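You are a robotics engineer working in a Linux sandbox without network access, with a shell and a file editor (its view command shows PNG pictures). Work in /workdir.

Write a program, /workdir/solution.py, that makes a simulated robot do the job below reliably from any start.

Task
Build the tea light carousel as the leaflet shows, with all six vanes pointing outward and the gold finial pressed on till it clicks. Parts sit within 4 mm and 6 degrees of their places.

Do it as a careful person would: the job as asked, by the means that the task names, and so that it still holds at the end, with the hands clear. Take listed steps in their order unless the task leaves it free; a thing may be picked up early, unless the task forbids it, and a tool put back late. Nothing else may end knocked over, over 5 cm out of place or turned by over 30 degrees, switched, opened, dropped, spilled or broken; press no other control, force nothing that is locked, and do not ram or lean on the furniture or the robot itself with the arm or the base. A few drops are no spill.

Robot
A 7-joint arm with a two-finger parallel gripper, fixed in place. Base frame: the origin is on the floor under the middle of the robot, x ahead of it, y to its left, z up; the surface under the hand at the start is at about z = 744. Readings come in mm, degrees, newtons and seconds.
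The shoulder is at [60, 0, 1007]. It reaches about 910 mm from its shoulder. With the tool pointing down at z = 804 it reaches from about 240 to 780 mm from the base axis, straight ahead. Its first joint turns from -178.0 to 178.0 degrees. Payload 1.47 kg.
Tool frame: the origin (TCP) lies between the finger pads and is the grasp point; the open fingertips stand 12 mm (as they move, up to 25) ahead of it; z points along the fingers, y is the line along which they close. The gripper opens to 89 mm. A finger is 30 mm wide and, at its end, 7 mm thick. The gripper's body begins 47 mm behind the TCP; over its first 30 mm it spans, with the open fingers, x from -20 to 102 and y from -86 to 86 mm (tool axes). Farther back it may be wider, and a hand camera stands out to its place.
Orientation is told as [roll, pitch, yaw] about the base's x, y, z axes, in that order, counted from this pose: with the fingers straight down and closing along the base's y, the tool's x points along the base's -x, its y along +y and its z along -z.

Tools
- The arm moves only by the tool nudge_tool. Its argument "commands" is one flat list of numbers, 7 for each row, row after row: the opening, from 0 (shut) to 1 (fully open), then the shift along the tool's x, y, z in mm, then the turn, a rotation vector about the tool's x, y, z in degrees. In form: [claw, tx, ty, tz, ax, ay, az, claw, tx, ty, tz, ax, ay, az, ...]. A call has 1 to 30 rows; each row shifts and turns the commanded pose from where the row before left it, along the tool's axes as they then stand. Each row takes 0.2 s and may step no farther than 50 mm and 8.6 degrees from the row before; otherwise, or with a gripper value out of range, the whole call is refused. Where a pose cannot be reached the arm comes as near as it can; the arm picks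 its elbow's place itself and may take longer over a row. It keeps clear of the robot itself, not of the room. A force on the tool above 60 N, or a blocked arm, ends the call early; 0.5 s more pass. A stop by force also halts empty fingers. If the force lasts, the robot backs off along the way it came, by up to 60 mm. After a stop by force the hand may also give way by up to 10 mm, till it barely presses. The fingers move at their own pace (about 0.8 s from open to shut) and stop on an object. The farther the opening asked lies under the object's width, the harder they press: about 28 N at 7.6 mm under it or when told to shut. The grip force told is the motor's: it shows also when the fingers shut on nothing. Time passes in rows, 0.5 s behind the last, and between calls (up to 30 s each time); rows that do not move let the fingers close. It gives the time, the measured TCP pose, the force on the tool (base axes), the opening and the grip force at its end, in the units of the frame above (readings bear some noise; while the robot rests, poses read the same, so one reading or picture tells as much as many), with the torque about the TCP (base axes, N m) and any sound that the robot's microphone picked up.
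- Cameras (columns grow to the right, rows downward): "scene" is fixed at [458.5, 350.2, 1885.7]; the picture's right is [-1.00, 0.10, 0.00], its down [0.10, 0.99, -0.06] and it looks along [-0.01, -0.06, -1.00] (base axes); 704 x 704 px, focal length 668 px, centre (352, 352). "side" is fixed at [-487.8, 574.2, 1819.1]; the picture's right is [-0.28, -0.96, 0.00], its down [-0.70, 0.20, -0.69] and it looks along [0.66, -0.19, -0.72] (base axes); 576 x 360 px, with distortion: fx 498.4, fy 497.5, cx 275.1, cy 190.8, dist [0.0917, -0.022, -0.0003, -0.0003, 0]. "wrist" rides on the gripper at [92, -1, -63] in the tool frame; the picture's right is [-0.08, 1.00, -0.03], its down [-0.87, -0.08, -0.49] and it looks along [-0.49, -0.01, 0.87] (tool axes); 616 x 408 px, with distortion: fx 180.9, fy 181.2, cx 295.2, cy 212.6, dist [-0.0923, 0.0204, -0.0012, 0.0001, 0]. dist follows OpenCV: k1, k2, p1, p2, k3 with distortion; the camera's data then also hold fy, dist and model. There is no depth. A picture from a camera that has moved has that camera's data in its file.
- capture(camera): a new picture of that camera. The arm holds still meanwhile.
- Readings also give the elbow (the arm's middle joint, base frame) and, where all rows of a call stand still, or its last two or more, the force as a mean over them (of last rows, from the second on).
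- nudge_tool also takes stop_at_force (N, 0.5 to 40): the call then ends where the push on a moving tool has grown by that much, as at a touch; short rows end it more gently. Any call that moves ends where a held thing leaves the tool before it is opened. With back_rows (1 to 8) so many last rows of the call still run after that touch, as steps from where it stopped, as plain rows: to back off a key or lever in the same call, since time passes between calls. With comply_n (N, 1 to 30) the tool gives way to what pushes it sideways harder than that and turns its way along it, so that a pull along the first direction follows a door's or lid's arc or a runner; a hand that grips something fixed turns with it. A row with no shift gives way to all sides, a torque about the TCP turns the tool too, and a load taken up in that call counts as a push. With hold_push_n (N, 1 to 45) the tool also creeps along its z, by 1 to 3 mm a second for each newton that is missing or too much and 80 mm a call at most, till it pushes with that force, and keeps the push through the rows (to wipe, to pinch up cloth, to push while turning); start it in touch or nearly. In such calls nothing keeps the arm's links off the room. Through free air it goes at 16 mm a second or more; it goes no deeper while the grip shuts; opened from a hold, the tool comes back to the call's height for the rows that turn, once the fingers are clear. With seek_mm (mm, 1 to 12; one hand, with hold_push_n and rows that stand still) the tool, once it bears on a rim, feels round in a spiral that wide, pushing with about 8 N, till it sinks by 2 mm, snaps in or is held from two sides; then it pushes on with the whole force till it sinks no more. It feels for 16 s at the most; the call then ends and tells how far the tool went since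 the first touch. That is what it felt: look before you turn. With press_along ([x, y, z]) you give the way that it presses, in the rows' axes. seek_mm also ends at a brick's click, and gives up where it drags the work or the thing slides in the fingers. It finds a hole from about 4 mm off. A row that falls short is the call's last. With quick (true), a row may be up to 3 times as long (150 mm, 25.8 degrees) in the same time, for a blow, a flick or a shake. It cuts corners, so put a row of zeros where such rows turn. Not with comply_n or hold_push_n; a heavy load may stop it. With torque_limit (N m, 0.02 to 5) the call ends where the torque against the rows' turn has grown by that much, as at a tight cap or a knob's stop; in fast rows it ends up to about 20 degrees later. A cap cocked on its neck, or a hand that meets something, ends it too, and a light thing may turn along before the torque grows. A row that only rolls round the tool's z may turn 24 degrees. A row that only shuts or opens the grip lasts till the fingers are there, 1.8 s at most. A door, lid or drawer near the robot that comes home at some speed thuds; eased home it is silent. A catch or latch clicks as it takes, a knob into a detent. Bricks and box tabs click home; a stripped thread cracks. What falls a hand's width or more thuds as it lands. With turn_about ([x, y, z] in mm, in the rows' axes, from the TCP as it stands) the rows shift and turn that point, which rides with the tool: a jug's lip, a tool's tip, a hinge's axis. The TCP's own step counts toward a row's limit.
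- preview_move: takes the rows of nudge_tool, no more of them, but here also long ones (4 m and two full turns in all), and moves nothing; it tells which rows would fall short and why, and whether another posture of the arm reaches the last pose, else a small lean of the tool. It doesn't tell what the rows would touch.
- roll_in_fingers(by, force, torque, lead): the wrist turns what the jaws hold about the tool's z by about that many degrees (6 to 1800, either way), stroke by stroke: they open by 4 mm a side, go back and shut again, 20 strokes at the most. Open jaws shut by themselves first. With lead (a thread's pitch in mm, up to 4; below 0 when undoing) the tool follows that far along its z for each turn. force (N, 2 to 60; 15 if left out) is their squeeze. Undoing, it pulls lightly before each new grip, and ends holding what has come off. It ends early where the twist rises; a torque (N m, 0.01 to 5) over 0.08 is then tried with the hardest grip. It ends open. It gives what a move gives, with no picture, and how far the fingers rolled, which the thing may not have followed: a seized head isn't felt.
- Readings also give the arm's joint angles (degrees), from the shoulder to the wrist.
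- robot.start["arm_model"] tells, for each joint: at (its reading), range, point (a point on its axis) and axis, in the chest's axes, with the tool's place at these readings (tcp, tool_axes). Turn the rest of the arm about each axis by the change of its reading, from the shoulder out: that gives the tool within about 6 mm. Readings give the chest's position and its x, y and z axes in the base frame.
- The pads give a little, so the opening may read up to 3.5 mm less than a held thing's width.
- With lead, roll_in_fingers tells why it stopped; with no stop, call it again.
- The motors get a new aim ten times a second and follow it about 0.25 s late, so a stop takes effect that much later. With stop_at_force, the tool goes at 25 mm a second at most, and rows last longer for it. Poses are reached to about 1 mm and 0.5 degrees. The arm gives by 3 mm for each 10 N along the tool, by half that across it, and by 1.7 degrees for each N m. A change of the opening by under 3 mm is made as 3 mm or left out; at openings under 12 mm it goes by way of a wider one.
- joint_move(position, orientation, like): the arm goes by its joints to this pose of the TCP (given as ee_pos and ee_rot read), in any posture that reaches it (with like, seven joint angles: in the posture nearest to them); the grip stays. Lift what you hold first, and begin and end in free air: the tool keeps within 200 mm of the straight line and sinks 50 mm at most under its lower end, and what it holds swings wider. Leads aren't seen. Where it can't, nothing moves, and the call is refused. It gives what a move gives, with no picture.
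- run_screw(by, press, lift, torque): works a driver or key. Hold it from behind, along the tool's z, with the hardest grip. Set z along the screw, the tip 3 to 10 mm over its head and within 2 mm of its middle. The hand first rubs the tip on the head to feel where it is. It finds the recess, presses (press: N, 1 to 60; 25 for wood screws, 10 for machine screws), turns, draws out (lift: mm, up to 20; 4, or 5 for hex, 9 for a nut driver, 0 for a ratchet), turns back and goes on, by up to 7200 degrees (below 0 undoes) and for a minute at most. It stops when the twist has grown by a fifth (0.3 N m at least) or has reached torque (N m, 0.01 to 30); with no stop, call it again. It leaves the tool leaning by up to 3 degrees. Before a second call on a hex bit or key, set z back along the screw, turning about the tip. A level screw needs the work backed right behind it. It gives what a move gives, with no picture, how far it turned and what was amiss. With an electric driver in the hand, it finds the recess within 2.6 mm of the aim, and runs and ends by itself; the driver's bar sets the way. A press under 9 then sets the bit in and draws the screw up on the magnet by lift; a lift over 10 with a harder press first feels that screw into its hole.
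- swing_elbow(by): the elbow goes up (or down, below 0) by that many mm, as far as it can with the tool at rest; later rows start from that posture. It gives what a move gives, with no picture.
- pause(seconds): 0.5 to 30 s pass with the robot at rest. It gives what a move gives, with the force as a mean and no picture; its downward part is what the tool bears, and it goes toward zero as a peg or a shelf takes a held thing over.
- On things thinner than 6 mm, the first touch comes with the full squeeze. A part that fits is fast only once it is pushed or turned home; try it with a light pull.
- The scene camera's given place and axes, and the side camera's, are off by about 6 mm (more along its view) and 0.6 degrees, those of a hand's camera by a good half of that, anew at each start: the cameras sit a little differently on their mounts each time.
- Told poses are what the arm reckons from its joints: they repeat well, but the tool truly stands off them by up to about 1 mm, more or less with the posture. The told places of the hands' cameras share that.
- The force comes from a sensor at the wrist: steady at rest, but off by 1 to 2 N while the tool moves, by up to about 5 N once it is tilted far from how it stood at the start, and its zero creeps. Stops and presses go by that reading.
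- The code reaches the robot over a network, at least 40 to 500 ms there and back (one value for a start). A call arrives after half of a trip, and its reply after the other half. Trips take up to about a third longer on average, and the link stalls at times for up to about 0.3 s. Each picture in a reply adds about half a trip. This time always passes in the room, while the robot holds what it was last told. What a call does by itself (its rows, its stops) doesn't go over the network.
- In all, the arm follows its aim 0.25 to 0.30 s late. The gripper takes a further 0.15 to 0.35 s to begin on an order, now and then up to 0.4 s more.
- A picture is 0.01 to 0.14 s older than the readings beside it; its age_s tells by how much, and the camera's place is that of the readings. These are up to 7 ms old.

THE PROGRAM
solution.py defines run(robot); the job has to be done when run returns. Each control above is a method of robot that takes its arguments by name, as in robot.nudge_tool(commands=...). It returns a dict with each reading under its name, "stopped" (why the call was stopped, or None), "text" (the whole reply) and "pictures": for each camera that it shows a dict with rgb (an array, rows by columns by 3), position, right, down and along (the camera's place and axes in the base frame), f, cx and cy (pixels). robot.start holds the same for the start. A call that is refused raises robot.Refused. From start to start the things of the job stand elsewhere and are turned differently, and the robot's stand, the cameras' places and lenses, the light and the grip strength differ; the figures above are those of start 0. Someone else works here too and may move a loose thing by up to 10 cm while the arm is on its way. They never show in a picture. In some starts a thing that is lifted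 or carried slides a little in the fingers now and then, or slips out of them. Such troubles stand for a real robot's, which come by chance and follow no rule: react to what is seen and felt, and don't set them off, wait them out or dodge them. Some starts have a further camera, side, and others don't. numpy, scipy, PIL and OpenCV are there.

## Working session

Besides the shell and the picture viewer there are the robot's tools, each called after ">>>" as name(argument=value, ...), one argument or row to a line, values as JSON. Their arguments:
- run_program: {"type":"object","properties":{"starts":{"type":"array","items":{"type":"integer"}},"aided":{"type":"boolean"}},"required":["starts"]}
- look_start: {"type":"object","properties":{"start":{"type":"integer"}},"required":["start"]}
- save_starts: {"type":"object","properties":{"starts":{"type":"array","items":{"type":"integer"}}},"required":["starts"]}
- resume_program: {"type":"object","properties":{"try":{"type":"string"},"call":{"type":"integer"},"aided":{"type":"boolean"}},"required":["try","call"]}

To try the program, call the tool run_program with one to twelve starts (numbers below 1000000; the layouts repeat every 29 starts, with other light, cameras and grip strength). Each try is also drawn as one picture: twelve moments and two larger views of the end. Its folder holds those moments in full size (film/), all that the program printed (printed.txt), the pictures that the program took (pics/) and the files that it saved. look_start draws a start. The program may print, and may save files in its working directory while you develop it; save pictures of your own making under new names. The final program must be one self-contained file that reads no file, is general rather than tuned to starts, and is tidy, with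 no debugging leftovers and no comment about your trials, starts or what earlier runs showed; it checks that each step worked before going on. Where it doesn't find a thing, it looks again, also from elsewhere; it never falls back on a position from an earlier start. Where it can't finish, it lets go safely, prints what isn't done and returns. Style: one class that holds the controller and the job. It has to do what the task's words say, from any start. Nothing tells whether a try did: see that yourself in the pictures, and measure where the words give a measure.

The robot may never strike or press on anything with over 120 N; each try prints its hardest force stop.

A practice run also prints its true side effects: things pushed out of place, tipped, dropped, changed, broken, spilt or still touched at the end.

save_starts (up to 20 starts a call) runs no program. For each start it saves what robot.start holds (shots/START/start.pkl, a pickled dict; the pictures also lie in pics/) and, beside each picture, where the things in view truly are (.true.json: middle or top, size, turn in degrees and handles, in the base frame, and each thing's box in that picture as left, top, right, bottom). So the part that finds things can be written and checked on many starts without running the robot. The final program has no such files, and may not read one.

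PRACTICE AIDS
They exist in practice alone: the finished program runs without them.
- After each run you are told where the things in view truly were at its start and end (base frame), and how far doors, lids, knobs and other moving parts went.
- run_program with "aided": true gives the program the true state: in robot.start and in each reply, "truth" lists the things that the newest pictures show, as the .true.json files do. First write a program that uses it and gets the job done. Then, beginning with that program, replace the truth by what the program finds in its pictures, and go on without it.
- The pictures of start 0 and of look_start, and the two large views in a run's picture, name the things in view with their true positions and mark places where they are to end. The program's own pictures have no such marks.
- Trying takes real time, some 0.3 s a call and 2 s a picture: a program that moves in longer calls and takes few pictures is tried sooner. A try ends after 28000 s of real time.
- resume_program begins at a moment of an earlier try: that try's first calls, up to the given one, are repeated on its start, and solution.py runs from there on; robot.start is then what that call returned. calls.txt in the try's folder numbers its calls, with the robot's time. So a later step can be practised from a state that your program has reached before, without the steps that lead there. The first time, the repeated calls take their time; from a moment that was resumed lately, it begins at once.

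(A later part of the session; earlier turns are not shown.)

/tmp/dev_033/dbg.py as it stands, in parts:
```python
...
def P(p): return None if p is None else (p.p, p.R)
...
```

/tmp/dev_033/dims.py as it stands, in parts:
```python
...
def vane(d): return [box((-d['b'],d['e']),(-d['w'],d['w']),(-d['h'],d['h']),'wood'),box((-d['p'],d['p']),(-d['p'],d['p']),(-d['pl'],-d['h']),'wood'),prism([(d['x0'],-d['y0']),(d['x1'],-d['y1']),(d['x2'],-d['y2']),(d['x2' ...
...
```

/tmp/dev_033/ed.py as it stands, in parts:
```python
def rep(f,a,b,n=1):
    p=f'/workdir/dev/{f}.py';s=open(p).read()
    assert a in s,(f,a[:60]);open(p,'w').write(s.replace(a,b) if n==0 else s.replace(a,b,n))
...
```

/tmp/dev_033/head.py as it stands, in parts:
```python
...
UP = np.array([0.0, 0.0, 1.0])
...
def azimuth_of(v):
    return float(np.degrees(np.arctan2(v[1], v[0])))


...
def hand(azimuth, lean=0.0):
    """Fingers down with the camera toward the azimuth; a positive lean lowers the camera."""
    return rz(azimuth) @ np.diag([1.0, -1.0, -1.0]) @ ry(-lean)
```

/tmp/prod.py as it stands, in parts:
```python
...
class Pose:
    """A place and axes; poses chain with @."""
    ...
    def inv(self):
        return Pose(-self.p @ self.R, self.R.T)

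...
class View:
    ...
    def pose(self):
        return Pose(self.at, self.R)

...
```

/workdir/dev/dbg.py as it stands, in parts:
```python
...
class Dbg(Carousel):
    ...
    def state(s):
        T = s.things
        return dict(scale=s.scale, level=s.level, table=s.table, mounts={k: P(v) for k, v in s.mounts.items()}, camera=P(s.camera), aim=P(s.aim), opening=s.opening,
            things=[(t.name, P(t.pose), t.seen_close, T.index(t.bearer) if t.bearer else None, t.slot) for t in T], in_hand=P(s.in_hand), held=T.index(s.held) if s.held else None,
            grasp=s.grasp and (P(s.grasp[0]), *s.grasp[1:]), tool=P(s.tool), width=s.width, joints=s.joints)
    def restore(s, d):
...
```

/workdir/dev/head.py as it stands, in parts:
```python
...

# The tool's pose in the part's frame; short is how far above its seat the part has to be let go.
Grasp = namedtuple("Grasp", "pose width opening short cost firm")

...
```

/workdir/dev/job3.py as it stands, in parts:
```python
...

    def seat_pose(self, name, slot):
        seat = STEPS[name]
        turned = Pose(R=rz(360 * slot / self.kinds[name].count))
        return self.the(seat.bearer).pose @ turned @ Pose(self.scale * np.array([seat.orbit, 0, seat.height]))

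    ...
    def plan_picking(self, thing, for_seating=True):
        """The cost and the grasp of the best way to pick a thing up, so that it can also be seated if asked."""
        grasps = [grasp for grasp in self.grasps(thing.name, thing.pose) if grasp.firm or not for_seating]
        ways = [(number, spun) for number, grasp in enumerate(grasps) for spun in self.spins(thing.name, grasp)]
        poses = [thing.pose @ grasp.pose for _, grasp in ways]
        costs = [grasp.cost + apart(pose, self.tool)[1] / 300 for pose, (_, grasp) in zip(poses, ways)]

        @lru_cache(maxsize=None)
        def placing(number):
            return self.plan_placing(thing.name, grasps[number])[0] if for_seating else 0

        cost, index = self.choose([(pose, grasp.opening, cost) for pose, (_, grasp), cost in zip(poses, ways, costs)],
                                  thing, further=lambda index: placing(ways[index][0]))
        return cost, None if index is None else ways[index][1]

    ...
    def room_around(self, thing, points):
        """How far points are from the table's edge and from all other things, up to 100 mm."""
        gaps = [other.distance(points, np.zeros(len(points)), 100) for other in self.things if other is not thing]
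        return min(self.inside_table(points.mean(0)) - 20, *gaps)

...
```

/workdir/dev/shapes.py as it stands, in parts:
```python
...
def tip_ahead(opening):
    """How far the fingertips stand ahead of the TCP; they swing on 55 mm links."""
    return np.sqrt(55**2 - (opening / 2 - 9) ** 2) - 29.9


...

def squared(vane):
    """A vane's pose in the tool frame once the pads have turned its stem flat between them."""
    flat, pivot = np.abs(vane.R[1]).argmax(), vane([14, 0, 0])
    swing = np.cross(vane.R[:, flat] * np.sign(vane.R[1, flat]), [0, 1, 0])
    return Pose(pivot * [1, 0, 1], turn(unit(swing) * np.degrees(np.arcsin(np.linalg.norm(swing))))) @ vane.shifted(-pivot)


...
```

View /workdir/v/a.png

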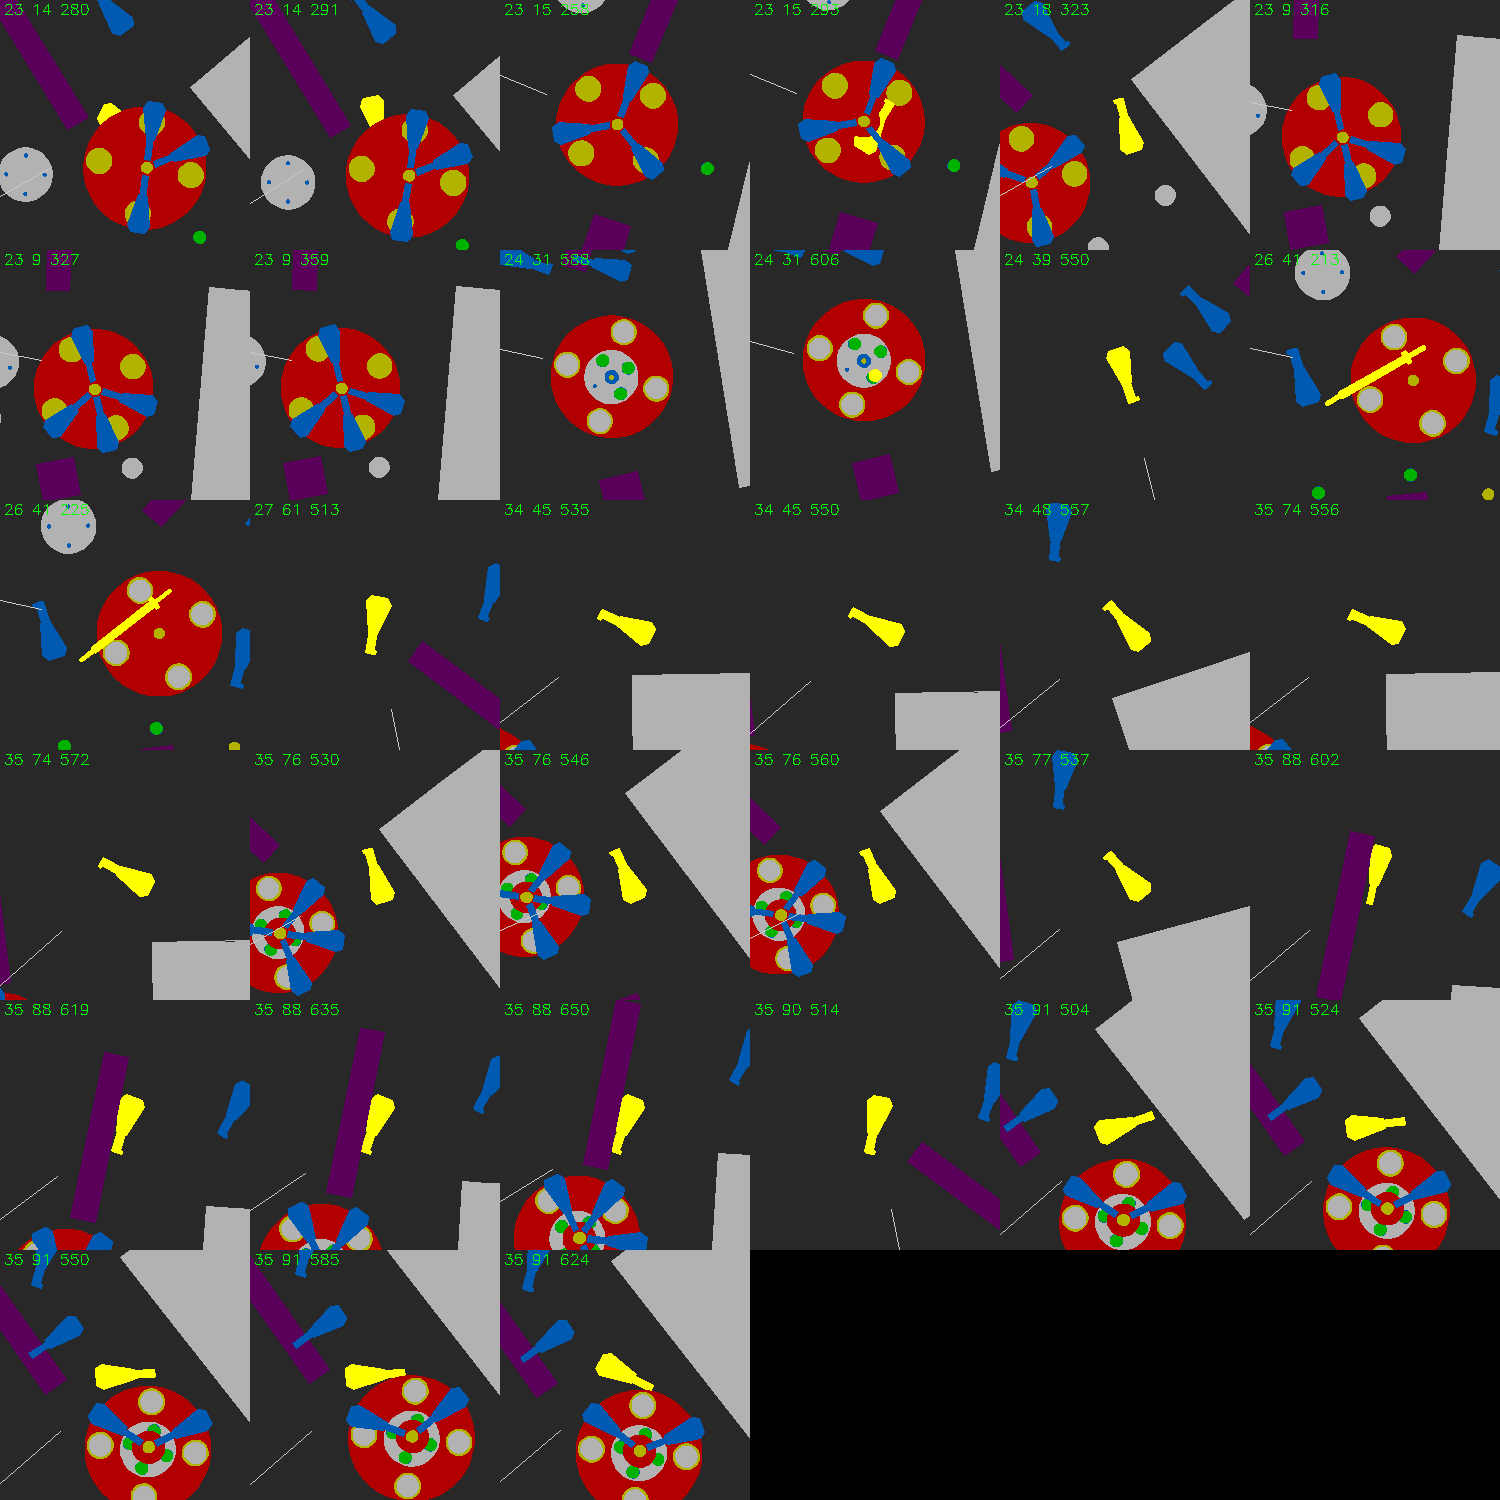

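```bash
cd /workdir; cat dev/job2.py
```

```text
    # ---- Seeing ----

    def look(self, camera="wrist"):
        view = View(self.robot.capture(camera=camera)["pictures"][camera])
        if camera == "wrist":
            self.tool = view.pose @ self.camera.inv()
        view = view.moved(view.pose @ self.mounts[camera])
        view.robot = [(gripper_shape(round(self.width)), self.tool)]
        return view

    def look_from_beside(self, pose):
        """A wrist picture from a clear place next to a tool pose, for a second line of sight."""
        options = [(beside(pose, ahead, across).raised(higher), self.opening, abs(ahead) / 40 + higher / 40)
                   for ahead, across in ((0, 60), (0, -60), (60, 0), (-60, 0)) for higher in (0, 30, 80)]
        index = self.choose(options, lift=0, least=20)[1]
        self.travel(pose if index is None else options[index][0])
        return self.look()

    def blockers(self, thing, but=()):
        """What may hide a thing."""
        return [(other.kind.shape, other.pose) for other in self.things if other not in (thing, self.held, *but)
                and np.linalg.norm(other.middle - thing.middle) < other.kind.shape.radius + thing.kind.shape.radius + 120]

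    def hidden_by_robot(self, view, posture):
        points, _, axes = self.arm.forward(posture)
        centres, radii = self.arm.balls(posture)
        gripper = Pose(points[0, -1], axes[0])([[0, 0, -50], self.camera.p])
        return view.balls_mask(np.vstack([centres, gripper]), np.r_[radii + 15, 95, 45])

    def parking_places(self):
        """Folded poses to either side, first the one that hides less of the table from the scene camera."""
        view = View(self.robot.start["pictures"]["scene"])
        table = view.table_mask()
        ahead = azimuth_of(view.on_level([np.argwhere(table).mean(0)[::-1]], self.level)[0] - self.arm.shoulder)
        places = []
        for azimuth in np.clip([ahead - 80, ahead + 80], -95, 95):
            pose = Pose(self.arm.shoulder + 265 * toward(azimuth) + 80 * UP, hand(azimuth, 20))
            posture = self.arm.solve(pose.p, pose.R)[0][0]
            places.append(((table & self.hidden_by_robot(view, posture)).sum(), pose))
        return [pose for _, pose in sorted(places, key=lambda scored: scored[0])]

    def viewpoint(self, point, distance, azimuth, lean):
        """A clear pose, near the one asked for, from which the wrist camera looks at a point."""
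        options = []
        for turned, leaned, farther in product((0, -20, 20, -45, 45), (0, -12, 12), (0, 40, 90, 150)):
            R = hand(azimuth + turned, lean + leaned)
            pose = Pose(point - R @ self.camera([0, 0, distance + farther]), R)
            options.append((pose, self.opening, abs(turned) / 30 + abs(leaned) / 15 + farther / 50))
        index = self.choose(options, lift=0, least=25)[1]
        return None if index is None else options[index][0]

    def overviews(self):
        """Pictures of the table, each with the mask of what the robot hides, from one place after another."""
        for pose in self.parking_places():
            self.travel(pose)
            view = self.look("scene")
            rim = cv2.convexHull(cv2.findNonZero(view.table_mask().astype(np.uint8)))[:, 0]
            self.table = view.on_level(rim, self.level)[:, :2].astype(np.float32)
            yield view, self.hidden_by_robot(view, self.joints)
        sights = [(base.middle + 60 * toward(azimuth), 240, azimuth, 10)
                  for base in self.all("base") for azimuth in azimuth_of(base.pose.p) + np.array([-140, -40, 40, 140])]
        sights += [((self.arm.shoulder + radius * toward(azimuth)) * [1, 1, 0] + self.level * UP, 380, azimuth, -25)
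                   for azimuth, radius in product(range(-100, 101, 40), (380, 640))]
        for sight in sights:
            pose = self.viewpoint(*sight) if self.inside_table(sight[0]) > -50 else None
            if pose:
                self.travel(pose)
                view = self.look()
                yield view, view.gripper_mask(3)

    def inside_table(self, point):
        return cv2.pointPolygonTest(self.table, (float(point[0]), float(point[1])), True)

    def survey(self, wanted):
        """Finds what has moved or is not known yet; for the wanted kinds it looks all over the table."""
        for count, (view, hidden) in enumerate(self.overviews()):
            if count == 0 and self.all("base"):
                self.track_base(view)
                self.track_vanes(view, hidden)
                self.things = [thing for thing in self.things if thing.bearer or thing is self.held
                               or thing.name == "base" or not view.lacks(thing, hidden, 0.45)]
            self.read_table(view, hidden)
            if all(len(self.all(name)) == self.kinds[name].count for name in (wanted if count else self.kinds)):
                break

    def track_base(self, view):
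        base = self.the("base")
        score, pose = view.slide(base.kind, base.pose, view.paints["red"], 130)
        if score > 0.3 and apart(pose, base.pose)[0] > 8:
            base.move_to(view.best_turn(base.kind, pose, ()))
            base.seen_close = False

    def track_vanes(self, view, hidden):
        """Follows the hub by its vanes, should it have spun, and forgets a vane that is no longer on it."""
        vanes = [vane for vane in self.all("vane") if vane.bearer]
        for hub in self.all("hub") if vanes else ():
            scored = []
            for angle in range(0, 360, 3):
                pose = hub.pose @ Pose(R=rz(angle))
                shares = [view.share(vane.kind, pose @ hub.pose.inv() @ vane.pose, hidden) for vane in vanes]
                scored.append((np.nan_to_num(shares, nan=0.6).mean() + 0.12 * (angle == 0), pose))
            hub.move_to(best(scored)[1])
        for vane in vanes:
            if view.lacks(vane, hidden, 0.3):
                vane.bearer.riders.remove(vane)
                self.things.remove(vane)

    def unexplained(self, view, kind, but=None):
        """The mask of a picture without the known things that could be taken for one of a kind."""
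        free = np.ones(view.size[::-1], bool)
        for thing in self.things:
            solids, grow = thing.kind.shape.solids, 2
            if thing.name in ("base", "turntable", "hub", "rack", "block") and thing.kind.paint != kind.paint:
                solids, grow = [solid for solid in solids if {solid.paint, kind.paint} <= {"gold", "wood"}], 1
            if thing is not but:
                free &= ~view.covered_by(solids, thing.pose, grow)
        return free

    def read_table(self, view, hidden):
        """Adds the missing things that a picture shows. With a holder, the wooden parts are read anew."""
        table = view.table_mask()
        for kind in self.kinds.values():
            paint = view.paints[kind.paint] * ~hidden * (True if kind.name in ("leaflet", "spindle") else table)
            while len(self.all(kind.name)) < kind.count:
                pose = self.likeliest(view, kind, paint * self.unexplained(view, kind), hidden)
                if not pose:
                    break
                if kind.name in ("rack", "block"):
                    self.things = [thing for thing in self.things if thing.kind.paint != "wood" or thing.seen_close]
                reaches = (5, 4, 3, 2, 1.5) if kind.name == "leaflet" else (2, 1.5, 1)
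                self.things.append(Thing(kind, fit([view], kind.shape, pose, [3, 3, 0.01, 0.01, 0.01, 3], reaches=reaches).pose))

    def likeliest(self, view, kind, likeness, hidden):
        """The likeliest pose for a kind of thing, if there is one; after failures less will do."""
        scored = []
        for score, pose in view.search(kind, likeness, self.level):
            if kind.name == "vane" and pose.R[2, 2] > 0.99:
                score += 0.15 if self.over_rack(pose) else -1
            if kind.name in (*DISCS, "spindle") and pose.R[2, 2] < 0.5 and not (self.failures and kind.name == self.next_part()):
                continue
            if score > (0.45 if self.failures < 3 else 0.28) and not (kind.name == "spindle" and pose.R[2, 2] > 0.9):
                scored.append((score - 0.1 * (abs(pose.R[2, 2] - kind.rests[0].R[2, 2]) > 0.5), pose))
        for block in self.all("block") if kind.name == "spindle" else ():
            if view.slide(kind, block.pose @ kind.rests[0], likeness, 3)[0] > 0.2:
                scored.append((2, block.pose @ kind.rests[0]))
        if self.calibrated and kind.name == self.next_part():
            seats = [self.seat_pose(kind.name, slot) for slot in self.free_slots(kind.name)]
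            scored += [(0.5, seat) for seat in seats if view.share(kind, seat, hidden) > 0.65]
        scored = [(score - 0.5 * self.mirages_at(kind, pose), pose) for score, pose in scored if self.mirages_at(kind, pose) < 2]
        return best(scored)[1] if scored else None

    def mirages_at(self, kind, pose):
        """How often a close look has found no such thing there."""
        return sum(name == kind.name and np.linalg.norm(middle - pose(kind.shape.middle)) < 15 for name, middle in self.mirages)

    def miss(self, thing):
        self.mirages.append((thing.name, thing.middle))
        if not thing.bearer and thing.name != "base":
            self.things.remove(thing)
        raise Trouble(f"a {thing.name} is not where it was seen")

    def over_rack(self, pose):
        return any((np.abs(rack.pose.inv()(pose.p)[:2]) < [150, 14]).all() for rack in self.all("rack"))

    def sight_base(self, view, guess):
        """The base's pose from one picture alone: first by its red patch, then by all its edges."""
        kind, blockers = self.kinds["base"], self.blockers(self.the("base"))
        disc = Shape(kind.shape.solids[:1], creases=False)
        pose = view.slide(kind, guess, view.paints["red"], 50)[1]
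        pose = fit([view.painted("red")], disc, pose, [9, 9, 9, 0.3, 0.3, 0.01], blockers, reaches=(12, 9, 7, 5, 3, 2)).pose
        pose = view.best_turn(kind, pose, blockers)
        starts = [pose.shifted(share * (pose.p - view.at) + drop * view.R[:, 1]) for share in (-0.03, -0.015, 0, 0.015)
                  for drop in (-2, 0)]
        return max((fit([view], kind.shape, start, [9, 9, 9, 3, 3, 3], blockers) for start in starts),
                   key=lambda result: result.support)

    def calibrate(self):
        """Looks at the base from all round, for the wrist camera's mount, the kit's size and the table's height."""
        base, sights = self.the("base"), []
        outward = azimuth_of(base.pose.p - self.arm.shoulder)
        for turned, lean, distance in ((-135, 20, 220), (-75, -10, 330), (-25, 20, 210), (0, -25, 240), (50, 0, 360),
                                       (90, 25, 220), (140, -5, 230)):
            pose = self.viewpoint(base.middle, distance, outward + turned, lean)
            if pose:
                self.travel(pose)
                view = self.look()
                sight = self.sight_base(view, base.pose)
                if sight.support > 0.4:
                    sights.append((view.pose, sight))
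        if len(sights) < 4:
            raise Trouble("the base was not seen well enough")
        first = sights[0][1].pose

        def unpack(x):
            return Pose(x[:3], turn(x[3:6])), Pose(first.p + x[6:9], rz(azimuth_of(first.R[:, 0]) + x[9])), 1 + x[10] / 100

        def miss(expected, sight):
            quarters = np.round(azimuth_of((expected.R.T @ sight.pose.R)[:, 0]) / 90)
            twist = np.r_[expected.p - sight.pose.p, turn_of(expected.R @ rz(90 * quarters) @ sight.pose.R.T)]
            spread = sight.covariance + np.diag([0.3, 0.3, 0.3, 0.08, 0.08, 0.08]) ** 2
            return np.linalg.solve(np.linalg.cholesky(spread), twist)

        def misses(x):
            mount, pose, growth = unpack(x)
            out = [x[:6] / [4, 4, 5, 0.4, 0.4, 0.4]]
            for camera, sight in sights:
                seen = (camera @ mount).inv() @ pose
                out.append(miss(camera @ Pose(seen.p / growth, seen.R), sight))
            return np.concatenate(out)

        result = least_squares(misses, least_squares(misses, np.zeros(11)).x, loss="cauchy", f_scale=2.5)
        if (np.abs(result.fun[6:]).reshape(-1, 6).max(1) < 5).sum() < 4:
            raise Trouble("the sights of the base do not agree")
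        self.mounts["wrist"], pose, growth = unpack(result.x)
        self.scale *= growth
        self.kinds = make_kinds(self.scale)
        for thing in self.things:
            thing.kind = self.kinds[thing.name]
            if thing is not base:
                thing.move_to(thing.pose.shifted(pose.p - base.pose.p))
        base.move_to(pose)
        base.seen_close, self.level = True, pose.p[2]
        self.travel(self.parking_places()[0])
        view = self.look("scene")
        seen = view.slide(base.kind, pose, view.paints["red"], 40)[1]
        seen = fit([view], base.kind.shape, seen, [20, 20, 20, 0.01, 0.01, 1], self.blockers(base)).pose
        self.mounts["scene"] = self.mounts["scene"] @ view.pose.inv() @ pose @ seen.inv() @ view.pose

    def ways_to_lie(self, thing, rests, turns):
        """For each of some ways in which a loose part may lie at its place: poses, turned by some angles."""
        heading = azimuth_of(thing.pose.R[:, 2 if thing.name in ROUND else 0])
        floor = self.level + BASE_TOP * self.scale * (self.off_base(thing) < 0)
        for rest in rests:
            if rest.p[2] < 25 or rest in thing.kind.slants or thing.name == "vane" and self.over_rack(thing.pose):
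                yield [Pose([*thing.middle[:2], floor], rz(heading + turned)) @ thing.kind.centred(rest)
                       for turned in (turns if abs(rest.R[2, 2]) < 0.9999 else [0])]

    def sunk(self, points):
        """How deep points lie in the table or in the base."""
        base = self.the("base")
        return max(self.level - points[:, 2].min(), -base.kind.shape.solids[0].distance(base.pose.inv()(points)).min())

    def which_way_up(self, kind, pose, views):
        """A part's pose, turned over if a tea light's wick does not show, or if a vane's peg shows on the other side."""
        def wood_at_peg(pose):
            stem, peg, blade = kind.shape.solids
            masks = [view.covered_by([peg], pose, 0) & ~view.covered_by([stem, blade], pose, 1) for view in views]
            return sum((view.paints["wood"][mask & ~view.gripper_mask(2)] - 0.25).sum() for view, mask in zip(views, masks))

        if kind.name == "vane":
            turned = pose @ Pose(R=rx(180))
            return turned if wood_at_peg(turned) > wood_at_peg(pose) + 12 and self.sunk(turned(kind.shape.corners)) < 6 else pose
        if kind.name != "tea light":
            return pose
        wick = lathe([(2, 15 * self.scale), (2, 19 * self.scale)], "grey")
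        toward_eye, away = sorted((pose, pose @ resting(2 * kind.shape.middle[2], roll=180)), key=lambda each: -each.inv()(views[-1].at)[2])
        votes = [view.is_plain(wick, toward_eye) for view in views if unit(toward_eye.inv()(view.at))[2] > 0.35]
        return toward_eye if False in votes else away if True in votes else pose

    def recognise(self, thing, views, reach=30, least=0.38):
        """Finds a thing in close pictures, near where it was seen. Tells whether it is there.

        With two pictures it is also found where it lies or leans on something."""
        kind, blockers = thing.kind, self.blockers(thing)
        likeness = {view: np.where(self.unexplained(view, kind, thing) & ~view.gripper_mask(1),
                                   view.paints[kind.paint], np.float32(0.3)) for view in views}

        def judged(pose, spread):
            if thing.name in ROUND and kind.period:
                pose = views[-1].best_turn(kind, fit(views, kind.shape, pose, spread, blockers).pose, blockers)
            result = fit(views, kind.shape, pose, spread, blockers, reaches=(4, 3, 2, 1.5, 1, 1))
            colour = np.mean([view.slide(kind, result.pose, likeness[view], 0)[0] for view in views])
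            sunk = np.clip(self.sunk(result.pose(kind.shape.corners)) - 4, 0, 10) if loose else 0
            return result.support + 0.3 * colour - 0.15 * (spread is LEANING) - 0.03 * sunk, result.pose

        def triangulated(pose):
            other, face = views[-2].slide(kind, pose, likeness[views[-2]], 40)[1], np.vstack(kind.face(pose)).mean(0)
            rays = np.stack([unit(views[-1].at - pose(face)), unit(other(face) - views[-2].at)], 1)
            return pose.shifted(np.clip(np.linalg.pinv(rays)[0] @ (other.p - pose.p), -25, 90) * rays[:, 0])

        def slid(poses):
            return best(views[-1].slide(kind, pose, likeness[views[-1]], reach) for pose in poses)[1]

        loose = thing.name in STEPS and not thing.bearer
        scored = [judged(thing.pose, spread) for spread in (SLIDING, LEANING)[:len(views)]]
        scored.append(judged(slid([thing.pose]), SLIDING))
        if loose and not (thing.name in ROUND and abs(thing.pose.R[2, 2]) > 0.999):
            scored += [judged(slid(poses), SLIDING) for poses in self.ways_to_lie(thing, kind.rests, range(-12, 13, 3))]
        if loose and len(views) > 1 and best(scored)[0] < 0.8:
            for rests, spread in ((kind.rests, SLIDING), (kind.slants, LEANING)):
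                for pose in map(slid, self.ways_to_lie(thing, rests, range(0, 360, 6))):
                    scored += [judged(pose, spread), judged(triangulated(pose), LEANING)]
            for roll in (0, 180) if thing.name == "vane" else (0,):
                scored.append(judged(best(scored)[1] @ Pose(R=rx(roll)), LEANING))
        score, pose = best(scored)
        self.score = score  #D
        if score > least:
            thing.move_to(self.which_way_up(kind, pose, views) if loose and len(views) > 1 else pose)
            thing.seen_close = True
        return score > least

    def check_neighbours(self, thing, view):
        """Looks whether the things round one are still in their places, and makes those more exact."""
        for other in self.things:
            near = np.linalg.norm(other.middle - thing.middle) < other.kind.shape.radius + 110
            if not near or other.bearer or other is thing or other.name == "leaflet":
                continue
            if view.shows(other.pose(other.kind.shape.corners)).mean() < 0.7:
                continue
            gone = view.lacks(other, view.gripper_mask(3), 0.1) and not self.mirages_at(other.kind, other.pose)
            if gone and not any(shape.hides(pose.inv()([other.middle]), pose.inv()(view.at), 8)[0] for shape, pose in self.blockers(other)):
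                self.miss(other)
            if not other.seen_close:
                self.recognise(other, [view], reach=12, least=0.7)

    def look_at_hold(self):
        """Takes a picture and updates how the held part sits in the fingers.

        The part counts as slid when a new pose suits this picture better and the hold's first picture worse."""
        view, shape = self.look(), self.held.kind.shape
        self.held.move_to(self.tool @ self.in_hand)
        now = view.behind(self.blockers(self.held)).within(self.tool)
        first, pose = self.hold = self.hold or (now, self.in_hand)
        result = fit([first, now], shape, self.in_hand, [0.3, 0.8, 0.3, 0.8, 0.5, 0.8], prior=pose)
        shown, unhindered = (len(shape.seen_edges(pose, now, blockers)) for blockers in (now.robot, now.robot[:1]))
        if first is not now and shown > min(0.85 * unhindered, 50):
            ray = unit((pose(shape.middle) - now.at) * [1, 0, 1])
            across, spread = ry(90) @ ray, np.diag([0, 0.5, 0, 1, 6, 1])
            spread[:3, 0], spread[:3, 2] = 4 * across, 0.6 * ray
            starts = [Pose(slid * across, ry(tipped)) @ result.pose for slid in (-6, -3, 0, 3, 6) for tipped in (-6, 0, 6)]
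            fits = [fit([now], shape, start, spread, prior=pose, reaches=(4, 3, 2, 1.5, 1, 1)) for start in starts]
            for slid in range(6, 49, 6) if self.held.name == "spindle" else ():
                spread[:3, :3], spread[4, 4] = pose.R * [0.7, 0.7, 4], 0.7
                fits.append(fit([now], shape, result.pose @ Pose(-slid * UP), spread, reaches=(4, 3, 2, 1.5, 1, 1)))
            changes = [(each, min(sum(apart(each.pose, pose)), 12)) for each in fits]
            free, change = max(changes, key=lambda pair: pair[0].support - 0.006 * pair[1])
            gain = fit([first, now], shape, free.pose, [1] * 6, reaches=(1,)).supports - result.supports
            if gain[1] > 0.06 + 0.008 * change and gain[1] - gain[0] > 0.2:
                result, self.hold = free, (now, free.pose)
            self.gain = gain, result.supports[-1]  #D
            if result.supports[-1] < 0.15:
                raise Trouble(f"the {self.held.name} sits badly in the fingers")
        self.in_hand = result.pose
        return view.behind([(shape, self.tool @ self.in_hand)])

    def lookouts(self, bearer, over):
        """Clear poses to either side of a tool pose, from which the hand and its load hide the least of the bearer."""
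        shape, blockers, camera = bearer.with_riders(), self.blockers(bearer, bearer.riders), self.hold[0]
        least = min(8, self.least_gap(over, self.joints) - 0.5)

        def clear(pose):
            way = self.straight(over, pose)
            return way and self.is_clear(way, least)

        def merit(pose):
            hand_and_load = [(gripper_shape(round(self.width)), pose), (self.held.kind.shape, pose @ self.in_hand)]
            seen = shape.seen_edges(bearer.pose, camera.moved(pose @ camera.pose), hand_and_load + blockers)
            return len(seen) * (120 + abs((pose.p - over.p) @ over.R[:, 1]) - (pose.p - over.p)[2])

        for side in (1, -1):
            poses = [beside(over, ahead, side * across).raised(higher)
                     for ahead, across, higher in product((-40, 0, 40), (0, 30, 60), (0, 25))]
            yield next(filter(clear, sorted(poses, key=merit, reverse=True)), over)

    def measure_bearer(self, bearer, views):
        """Updates the pose of a built-in part that takes the next one; it has some play and may have spun."""
        kind, shape, blockers = bearer.kind, bearer.with_riders(), self.blockers(bearer, bearer.riders)
        tilt = 0.6 if bearer.bearer else 0.05

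        def fitted(pose):
            height = self.seat_pose(bearer.name, 0).p[2] if bearer.bearer else self.level
            upright = Pose([*pose.p[:2], height], rz(azimuth_of(pose.R[:, 0])))
            return fit(views, shape, pose, [2, 2, 0.3, tilt, tilt, 3 if kind.period else 0.01], blockers, upright,
                       reaches=(4, 3, 2, 1.5, 1, 1))

        def doubt(result):
            spun = azimuth_of(results[0].pose.R.T @ result.pose.R[:, 0])
            return 0 if result is results[0] else 0.3 if abs(spun) > 30 and abs(wrap(spun, kind.period)) < 4 else 0.05

        results = [fitted(bearer.pose)]
        if results[0].supports.max() < 0.5:
            results += [fitted(bearer.pose.shifted(4 * toward(azimuth))) for azimuth in range(0, 360, 60)]
        if kind.period and len(views) < 3:
            pose = max(results, key=lambda each: each.supports.sum()).pose
            results += [fitted(view.best_turn(kind, pose, blockers, shape if bearer.bearer else None)) for view in views]
        result = max(results, key=lambda each: each.supports.sum() - doubt(each))
        self.gain = result.supports  #D
        if result.supports.max() < 0.3:
            raise Trouble(f"the {bearer.name} is not where it was")
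        bearer.move_to(result.pose)
```

```bash
cd /workdir; cp -r dev /tmp/dev_035; cat dev/kin.py; cat > dev/t14.py <<'E'
def vane_scenes(runs='03[45]'):
    """the state when the first vane is about to be taken"""
    for d in sorted(sum((glob.glob('/workdir/runs/%s_*'%r) for r in runs.split()),[])):
        r,s=map(int,d.split('/')[-1].split('_start'))
        ns=[int(l.split()[0]) for l in open(d+'/printed.txt') if '===== vane' in l]
        if not ns: continue
        R=Run((r,s));j,v=R.at(max(k for k in R.L if k<=ns[0]),'after',cls=Carousel);j.calibrated=True
        yield r,s,j
E
dev/x "
exec(open('dev/t13.py').read());exec(open('dev/t14.py').read())
for r,s,j in vane_scenes():
    rack=j.the('rack')
    print(s,s%29,'base %.0f'%np.hypot(*(j.the('base').middle-j.arm.shoulder)[:2]),*['[up%.2f r%.0f b%.0f k%.0f]'%(t.pose.R[2,2],np.hypot(*(t.pose.p-j.arm.shoulder)[:2]),j.off_base(t),rack.distance(t.pose(t.kind.shape.corners),np.zeros(len(t.kind.shape.corners)),200)) for t in j.loose('vane') if not j.over_rack(t.pose)])
"
```

```text
class Arm:
    """Kinematics of the arm, batched over postures."""

    def __init__(self, start):
        model = start["arm_model"]
        points = np.array(model["point"] + [model["tcp"]], float)
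        axes = unit(np.array(model["axis"], float))
        tool = np.array(model["tool_axes"], float).T
        for j, angle in enumerate(model["at"]):
            back = turn(-angle * axes[j])
            points[j + 1:] = (points[j + 1:] - points[j]) @ back.T + points[j]
            axes[j + 1:] = axes[j + 1:] @ back.T
            tool = back @ tool
        self.shoulder = points[0] + np.array(start["chest position"], float)
        self.links = np.diff(points, axis=0)
        self.axes = axes
        self.cross = np.array([np.cross(np.eye(3), a) for a in axes])
        self.tool = Rotation.from_matrix(tool).as_matrix()
        self.low, self.high = np.array(model["range"], float).T

    def forward(self, q):
        """Joint points (the TCP last), joint axes and tool axes for postures q."""
        a = np.radians(np.atleast_2d(q))
        R = np.broadcast_to(np.eye(3), (len(a), 3, 3))
        points, axes = [np.broadcast_to(self.shoulder, (len(a), 3))], []
        for j, K in enumerate(self.cross):
            axes.append(R @ self.axes[j])
            s, c = np.sin(a[:, j, None, None]), np.cos(a[:, j, None, None])
            R = R @ (np.eye(3) + s * K + (1 - c) * (K @ K))
            points.append(points[-1] + R @ self.links[j])
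        return np.stack(points, 1), np.stack(axes, 1), R @ self.tool

    def balls(self, q):
        """Centres and radii of balls that cover the arm from the shoulder to the flange."""
        points, axes, R = (each[0] for each in self.forward(q))
        elbow, wrist = points[3], points[5]
        forearm = wrist + axes[4] * ((elbow - wrist) @ axes[4])
        stretches = [(self.shoulder, elbow, 5, 90), (forearm, wrist, 8, 68), (wrist, wrist, 1, 78),
                     (points[7] - 175 * R[:, 2], points[7] - 265 * R[:, 2], 4, 52)]
        return (np.vstack([np.linspace(a, b, n) for a, b, n, _ in stretches]),
                np.concatenate([np.full(n, radius) for _, _, n, radius in stretches]))

    def seed(self, p, R):
        """An elbow-up posture near each pose."""
        wrist = p - 247 * R[:, :, 2] - self.shoulder
        heading = np.arctan2(wrist[:, 1], wrist[:, 0])
        ahead = np.stack([np.cos(heading), np.sin(heading), 0 * heading], 1)
        pitch = np.arctan2((R[:, :, 2] * ahead).sum(1), -R[:, 2, 2])
        r = np.hypot(wrist[:, 0], wrist[:, 1]) - 76 * np.cos(pitch)
        h = wrist[:, 2] - 76 * np.sin(pitch)
        d = np.clip(np.hypot(r, h), 120, 640)
        upper, fore = 297.7, 351.2
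        q = np.zeros((len(p), 7))
        q[:, 0] = np.degrees(heading)
        q[:, 1] = np.degrees(np.arctan2(r, h) - np.arccos((upper**2 + d**2 - fore**2) / (2 * upper * d))) - 10.2
        q[:, 3] = 202.9 - np.degrees(np.arccos((upper**2 + fore**2 - d**2) / (2 * upper * fore)))
        q[:, 5] = 180 - np.degrees(pitch) - q[:, 1] - q[:, 3]
        rest = self.forward(q)[2].transpose(0, 2, 1) @ R
        q[:, 6] = np.degrees(np.arctan2(rest[:, 1, 0] - rest[:, 0, 1], rest[:, 0, 0] + rest[:, 1, 1]))
        return q

    def solve(self, p, R, q=None):
        """Postures for the poses, and how awkward each is (inf where out of reach)."""
        p, R = np.reshape(p, (-1, 3)).astype(float), np.reshape(R, (-1, 3, 3))
        q = self.seed(p, R) if q is None else np.array(np.broadcast_to(q, (len(p), 7)), float)
        low, high = self.low + 10, self.high - 10
        low[[3, 5]] = 36, 5
        ease = np.tile([1, 1, 0.35, 1, 1, 1, 1.0], (len(q), 1))
        for _ in range(22):
            q = np.clip(q, low, high)
            points, axes, now = self.forward(q)
            J = np.concatenate([np.cross(axes, points[:, -1:] - points[:, :-1]) / 300, axes], 2).transpose(0, 2, 1)
            miss = np.concatenate([(p - points[:, -1]) / 300,
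                                   Rotation.from_matrix(R @ now.transpose(0, 2, 1)).as_rotvec()], 1)
            free = ease
            for _ in range(2):
                W = J * free[:, None]
                step = np.linalg.solve(W @ J.transpose(0, 2, 1) + 1e-3 * np.eye(6), miss[..., None])
                step = (W.transpose(0, 2, 1) @ step)[..., 0]
                free = ease * ~((q <= low) & (step < 0) | (q >= high) & (step > 0))
            q = q + np.degrees(step) / np.maximum(1, np.abs(step).max(1, keepdims=True) / 0.3)
        q = np.clip(q, low, high)
        nimble = np.linalg.svd(J, compute_uv=False)[:, -1]
        awkward = (0.1 / nimble) ** 2 + (q[:, 2] / 50) ** 2 + (q[:, 4] / 100) ** 2 + (q[:, 6] / 160) ** 6
        awkward += (np.maximum(195 - np.hypot(*(points[:, 3, :2] - MAST).T), 0) / 25) ** 2
        stretched = (np.maximum(62 - q[:, 3], 0) / 12) ** 2
        return q, np.where((np.abs(miss).max(1) < 2e-3) & (awkward < 4), awkward + stretched, np.inf)
45 16 base 407 [up0.86 r763 b276 k200] [up0.86 r703 b296 k88] [up0.86 r734 b425 k72] [up0.75 r608 b76 k135]
48 19 base 363 [up0.86 r527 b303 k89] [up0.75 r780 b329 k188] [up0.86 r620 b103 k120] [up0.75 r500 b194 k72] [up0.86 r773 b420 k107] [up0.86 r528 b106 k38]
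58 0 base 458 [up0.86 r617 b42 k128] [up0.75 r714 b288 k64] [up0.86 r511 b162 k30] [up0.86 r291 b57 k200] [up0.75 r519 b264 k68]
63 5 base 419 [up0.75 r682 b423 k74] [up0.86 r264 b56 k149] [up0.86 r375 b231 k163] [up0.86 r583 b100 k33]
64 6 base 442 [up0.86 r601 b319 k62] [up0.86 r741 b426 k64] [up0.86 r745 b262 k121] [up0.75 r638 b143 k66] [up0.75 r622 b129 k3]
65 7 base 487 [up0.86 r746 b379 k80] [up0.75 r662 b246 k107] [up0.86 r635 b103 k94] [up0.86 r588 b387 k123] [up0.75 r489 b242 k49]
66 8 base 463 [up0.86 r786 b410 k41] [up0.75 r717 b215 k21] [up0.86 r735 b442 k80] [up0.86 r532 b283 k142] [up0.86 r331 b81 k164]
67 9 base 485 [up0.86 r317 b154 k60] [up0.75 r524 b181 k69] [up0.75 r524 b62 k1] [up0.75 r472 b424 k58] [up0.86 r398 b262 k38] [up0.86 r643 b392 k5]
68 10 base 522 [up0.86 r475 b311 k142] [up0.86 r637 b327 k35] [up0.75 r763 b386 k53] [up0.86 r457 b412 k200] [up0.86 r544 b163 k48]
69 11 base 436 [up0.75 r390 b228 k28] [up0.86 r416 b415 k151] [up0.86 r586 b202 k138] [up0.86 r609 b340 k45] [up0.86 r659 b308 k151]
70 12 base 447 [up0.75 r659 b328 k10] [up0.86 r607 b140 k105] [up0.75 r513 b351 k154] [up0.86 r300 b50 k200] [up0.75 r599 b46 k200] [up0.86 r357 b274 k147]
71 13 base 587 [up0.86 r697 b396 k79]
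72 14 base 531 [up0.75 r747 b356 k93] [up0.75 r356 b262 k109] [up0.75 r409 b104 k200] [up0.86 r643 b178 k103]
73 15 base 429 [up0.86 r590 b112 k77] [up0.75 r259 b86 k186] [up0.75 r676 b377 k58] [up0.86 r492 b274 k84]
74 16 base 407 [up0.86 r703 b294 k89] [up0.86 r737 b423 k72] [up0.86 r601 b76 k131] [up0.86 r758 b271 k200]
75 17 base 385 [up0.75 r564 b144 k93] [up0.86 r396 b265 k111] [up0.75 r674 b323 k52] [up0.86 r508 b221 k27] [up0.86 r612 b383 k20]
76 18 base 488 [up0.86 r699 b92 k146] [up0.86 r674 b169 k89] [up0.75 r742 b321 k131] [up0.75 r600 b331 k17]
77 19 base 362 [up0.86 r529 b305 k86] [up0.75 r503 b197 k70] [up0.86 r618 b102 k140] [up0.86 r775 b423 k107] [up0.86 r776 b327 k184] [up0.86 r483 b64 k-13]
87 0 base 422 [up0.75 r460 b219 k41] [up0.75 r642 b219 k118] [up0.86 r651 b108 k200] [up0.86 r269 b44 k140] [up0.75 r537 b338 k31]
88 1 base 445 [up0.86 r809 b326 k179] [up0.86 r537 b42 k163] [up0.86 r366 b58 k131] [up0.86 r649 b356 k116] [up0.86 r626 b113 k93] [up0.86 r680 b256 k-6]
89 2 base 468 [up0.86 r606 b236 k62] [up0.86 r396 b358 k126] [up0.86 r356 b144 k18] [up0.75 r544 b440 k59]
90 3 base 392 [up0.75 r666 b191 k105] [up0.86 r645 b340 k61] [up0.86 r752 b376 k93] [up0.86 r708 b429 k59] [up0.86 r641 b129 k66] [up0.86 r728 b247 k27]
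91 4 base 611 [up0.86 r497 b298 k31] [up0.86 r679 b268 k47] [up0.86 r737 b446 k41] [up0.86 r623 b436 k119]
92 5 base 419 [up0.75 r685 b426 k71] [up0.75 r580 b104 k36] [up0.86 r264 b55 k148] [up0.86 r375 b234 k164]
```

```bash
cd /workdir; cat dev/ed.py; python3 - <<'E'
exec(open('/workdir/dev/ed.py').read())
rep('head.py','''# The tool's pose in the part's frame; short is how far above its seat the part has to be let go.
Grasp = namedtuple("Grasp", "pose width opening short cost firm")''','''# The tool's pose in the part's frame; short is how far above its seat the part has to be let go,
# and swing is how the part moves as the jaws shut on it.
Grasp = namedtuple("Grasp", "pose width opening short cost firm swing", defaults=[None])''')
rep('shapes.py','''def squared(vane):''','''def swinging_grasps(shape, pose):
    """Grasps with level jaws aslant across a lying vane's stem, for where the hand cannot come in line with it."""
    points, spot, grasps = pose(shape.edges[:, 0]), pose([7, 0, 0]), []

    def span(tip):
        x, y, z = tip.inv()(points).T
        return np.percentile(y[(np.abs(x) < 17) & (z < 1)], [0, 100])

    for side, swing, lean, deepest in product((0, 180), range(-45, 46, 15), range(-45, 46, 15), (3, 6)):
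        sin, cos = abs(np.sin(np.radians(lean))), np.cos(np.radians(lean))
        depth = np.clip(spot[2] - points[:, 2].min() - 2, 3, deepest + 12 * sin)
        inward = min(depth / max(2 * sin, 1e-6), 15)
        in_line, aslant = (Pose(spot, hand(azimuth_of(pose.R[:, 0]) + side + turned, lean))
                           @ Pose([np.sign(lean) * (inward - 15), 0, (depth - inward * sin) / cos]) for turned in (0, swing))
        in_line, aslant = (tip @ Pose([0, span(tip).mean(), 0]) for tip in (in_line, aslant))
        width, opening = np.ptp(span(in_line)), np.ptp(span(aslant)) + 8
        if opening < 72:
            grasps.append(Grasp(pose.inv() @ aslant @ Pose(-tip_ahead(width) * UP), width, opening, 0,
                                28 - deepest + abs(swing) / 10 + (lean / 35) ** 2, False, pose.inv() @ aslant @ in_line.inv() @ pose))
    return grasps


def squared(vane):''')
rep('job3.py','''        grasps = [grasp for grasp in self.grasps(thing.name, thing.pose) if grasp.firm or not for_seating]
''','''        grasps = [grasp for grasp in self.grasps(thing.name, thing.pose) if grasp.firm or not for_seating]
        if thing.name == "vane" and not for_seating:
            grasps += self.free_swings(thing)
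''')
rep('job3.py','''    def seat_pose(self, name, slot):''','''    def free_swings(self, vane):
        """The swinging grasps that push a vane into nothing; none if it stands in a hole."""
        points = vane.kind.shape.corners
        room = min(self.room_around(vane, vane.pose(points)), 3)
        return [grasp for grasp in swinging_grasps(vane.kind.shape, vane.pose)
                if self.room_around(vane, (vane.pose @ grasp.swing)(points)) > room - 1 > -5]

    def seat_pose(self, name, slot):''')
E
time dev/x "
exec(open('dev/t13.py').read())
for r,s,n,j,t in drags():
    if t.name!='vane': continue
    t0=time.time();c,g=j.plan_picking(t,False)
    print(r,s,n,'up %.2f'%t.pose.R[2,2],'%.1f'%c,g and g.swing and ('swing %.0f open %.0f w %.1f'%(np.linalg.norm(turn_of(g.swing.R)),g.opening,g.width),(t.pose@g.pose).R[:,2]),len(j.free_swings(t)),'%.1fs'%(time.time()-t0))
"
```

```text
def rep(f,a,b,n=1):
    p=f'/workdir/dev/{f}.py';s=open(p).read()
    assert a in s,(f,a[:60]);open(p,'w').write(s.replace(a,b) if n==0 else s.replace(a,b,n))
def meth(f,name,new):
    """replace a def (method or function) by new text"""
    import re
    p=f'/workdir/dev/{f}.py';s=open(p).read()
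    m=re.search(r'^( *)def '+name+r'\(',s,re.M);assert m,name
    e=re.search(r'\n\n+(?= {0,%d}\S)'%len(m.group(1)),s[m.start():])
    end=m.start()+e.start() if e else len(s.rstrip('\n'))
    open(p,'w').write(s[:m.start()]+new.strip('\n')+s[end:])Traceback (most recent call last):
  File "<stdin>", line 2, in <module>
  File "<string>", line 2, in rep
FileNotFoundError: [Errno 2] No such file or directory: '/workdir/dev/head.py.py'
Traceback (most recent call last):
  File "<string>", line 7, in <module>
    print(r,s,n,'up %.2f'%t.pose.R[2,2],'%.1f'%c,g and g.swing and ('swing %.0f open %.0f w %.1f'%(np.linalg.norm(turn_of(g.swing.R)),g.opening,g.width),(t.pose@g.pose).R[:,2]),len(j.free_swings(t)),'%.1fs'%(time.time()-t0))
                                                                                                                                                                                     ^^^^^^^^^^^^^
AttributeError: 'Carousel' object has no attribute 'free_swings'. Did you mean: 'free_slots'?

real	0m0.934s
user	0m0.868s
sys	0m0.049s
```

```bash
cd /workdir; python3 - <<'E'
exec(open('/workdir/dev/ed.py').read())
rep('head','''# The tool's pose in the part's frame; short is how far above its seat the part has to be let go.
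Grasp = namedtuple("Grasp", "pose width opening short cost firm")''','''# The tool's pose in the part's frame; short is how far above its seat the part has to be let go,
# and swing is how the part moves as the jaws shut on it.
Grasp = namedtuple("Grasp", "pose width opening short cost firm swing", defaults=[None])''')
rep('shapes','''def squared(vane):''','''def swinging_grasps(shape, pose):
    """Grasps with level jaws aslant across a lying vane's stem, for where the hand cannot come in line with it."""
    points, spot, grasps = pose(shape.edges[:, 0]), pose([7, 0, 0]), []

    def span(tip):
        x, y, z = tip.inv()(points).T
        return np.percentile(y[(np.abs(x) < 17) & (z < 1)], [0, 100])

    for side, swing, lean, deepest in product((0, 180), range(-45, 46, 15), range(-45, 46, 15), (3, 6)):
        sin, cos = abs(np.sin(np.radians(lean))), np.cos(np.radians(lean))
        depth = np.clip(spot[2] - points[:, 2].min() - 2, 3, deepest + 12 * sin)
        inward = min(depth / max(2 * sin, 1e-6), 15)
        in_line, aslant = (Pose(spot, hand(azimuth_of(pose.R[:, 0]) + side + turned, lean))
                           @ Pose([np.sign(lean) * (inward - 15), 0, (depth - inward * sin) / cos]) for turned in (0, swing))
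        in_line, aslant = (tip @ Pose([0, span(tip).mean(), 0]) for tip in (in_line, aslant))
        width, opening = np.ptp(span(in_line)), np.ptp(span(aslant)) + 8
        if opening < 72:
            grasps.append(Grasp(pose.inv() @ aslant @ Pose(-tip_ahead(width) * UP), width, opening, 0,
                                28 - deepest + abs(swing) / 10 + (lean / 35) ** 2, False, pose.inv() @ aslant @ in_line.inv() @ pose))
    return grasps


def squared(vane):''')
rep('job3','''        grasps = [grasp for grasp in self.grasps(thing.name, thing.pose) if grasp.firm or not for_seating]
''','''        grasps = [grasp for grasp in self.grasps(thing.name, thing.pose) if grasp.firm or not for_seating]
        if thing.name == "vane" and not for_seating:
            grasps += self.free_swings(thing)
''')
rep('job3','''    def seat_pose(self, name, slot):''','''    def free_swings(self, vane):
        """The swinging grasps that push a vane into nothing; none if it stands in a hole."""
        points = vane.kind.shape.edges[::5, 0]
        room = min(self.room_around(vane, vane.pose(points)), 3)
        return [grasp for grasp in swinging_grasps(vane.kind.shape, vane.pose)
                if self.room_around(vane, (vane.pose @ grasp.swing)(points)) > room - 1 > -5]

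    def seat_pose(self, name, slot):''')
rep('dbg',"grasp=s.grasp and (P(s.grasp[0]), *s.grasp[1:])","grasp=s.grasp and (P(s.grasp[0]), *s.grasp[1:6])")
E
time dev/x "
exec(open('dev/t13.py').read())
for r,s,n,j,t in drags():
    if t.name!='vane': continue
    t0=time.time();c,g=j.plan_picking(t,False)
    print(r,s,n,'up %.2f'%t.pose.R[2,2],'%.1f'%c,g and g.swing and ('swing %.0f open %.0f w %.1f'%(np.linalg.norm(turn_of(g.swing.R)),g.opening,g.width),(t.pose@g.pose).R[:,2]),len(j.free_swings(t)),'%.1fs'%(time.time()-t0))
"
```

```text
23 14 280 up -0.68 inf None 0 0.8s
23 14 291 up -0.68 inf None 0 0.6s
23 15 258 up 0.17 inf None 0 0.8s
23 15 293 up 0.87 inf None 0 1.2s
23 18 323 up 0.86 26.7 ('swing 15 open 27 w 16.4', array([ 0.13, -0.22, -0.97])) 172 0.8s
23 9 316 up 0.91 inf None 0 1.1s
23 9 327 up 0.17 inf None 0 0.6s
23 9 359 up 0.88 inf None 0 1.0s
24 39 550 up 0.75 inf None 0 0.4s
27 61 513 up 0.86 30.1 ('swing 45 open 43 w 18.6', array([-0.28,  0.41, -0.87])) 196 0.4s
34 45 535 up 0.86 26.1 ('swing 15 open 27 w 18.4', array([ 0.49, -0.08, -0.87])) 196 0.5s
34 45 550 up 0.86 27.3 ('swing 30 open 33 w 18.4', array([ 0.5 ,  0.01, -0.87])) 196 0.5s
34 48 557 up 0.75 29.2 ('swing 45 open 49 w 21.5', array([ 0.5 , -0.04, -0.87])) 196 0.5s
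35 74 556 up 0.86 26.3 ('swing 15 open 27 w 18.4', array([ 0.49, -0.07, -0.87])) 196 0.5s
35 74 572 up 0.86 26.6 ('swing 15 open 27 w 18.4', array([ 0.49, -0.12, -0.87])) 196 0.5s
35 76 530 up 0.86 28.5 ('swing 30 open 33 w 17.9', array([ 0.37, -0.34, -0.87])) 168 0.8s
35 76 546 up 0.86 29.8 ('swing 0 open 24 w 15.5', array([-0.28,  0.65, -0.71])) 196 0.9s
35 76 560 up 0.86 26.2 ('swing 0 open 26 w 17.9', array([ 0.2 , -0.46, -0.87])) 196 0.9s
35 77 537 up 0.86 28.8 ('swing 45 open 42 w 18.4', array([ 0.5 , -0.04, -0.87])) 196 0.5s
35 88 602 up 0.99 inf None 84 0.6s
35 88 619 up 0.86 inf None 60 0.6s
35 88 635 up 0.86 inf None 30 0.6s
35 88 650 up 0.86 inf None 28 0.8s
35 90 514 up 0.86 30.6 ('swing 45 open 43 w 18.7', array([-0.26,  0.42, -0.87])) 196 0.4s
35 91 504 up -0.97 32.6 ('swing 30 open 32 w 14.1', array([ 0.69, -0.13, -0.71])) 140 0.7s
35 91 524 up -0.97 31.0 ('swing 30 open 32 w 14.1', array([ 0.65, -0.27, -0.71])) 140 0.8s
35 91 550 up -0.97 inf None 108 0.9s
35 91 585 up -0.97 inf None 28 0.8s
35 91 624 up -0.97 inf None 76 0.9s
real	0m26.338s
user	0m25.997s
sys	0m0.262s
```

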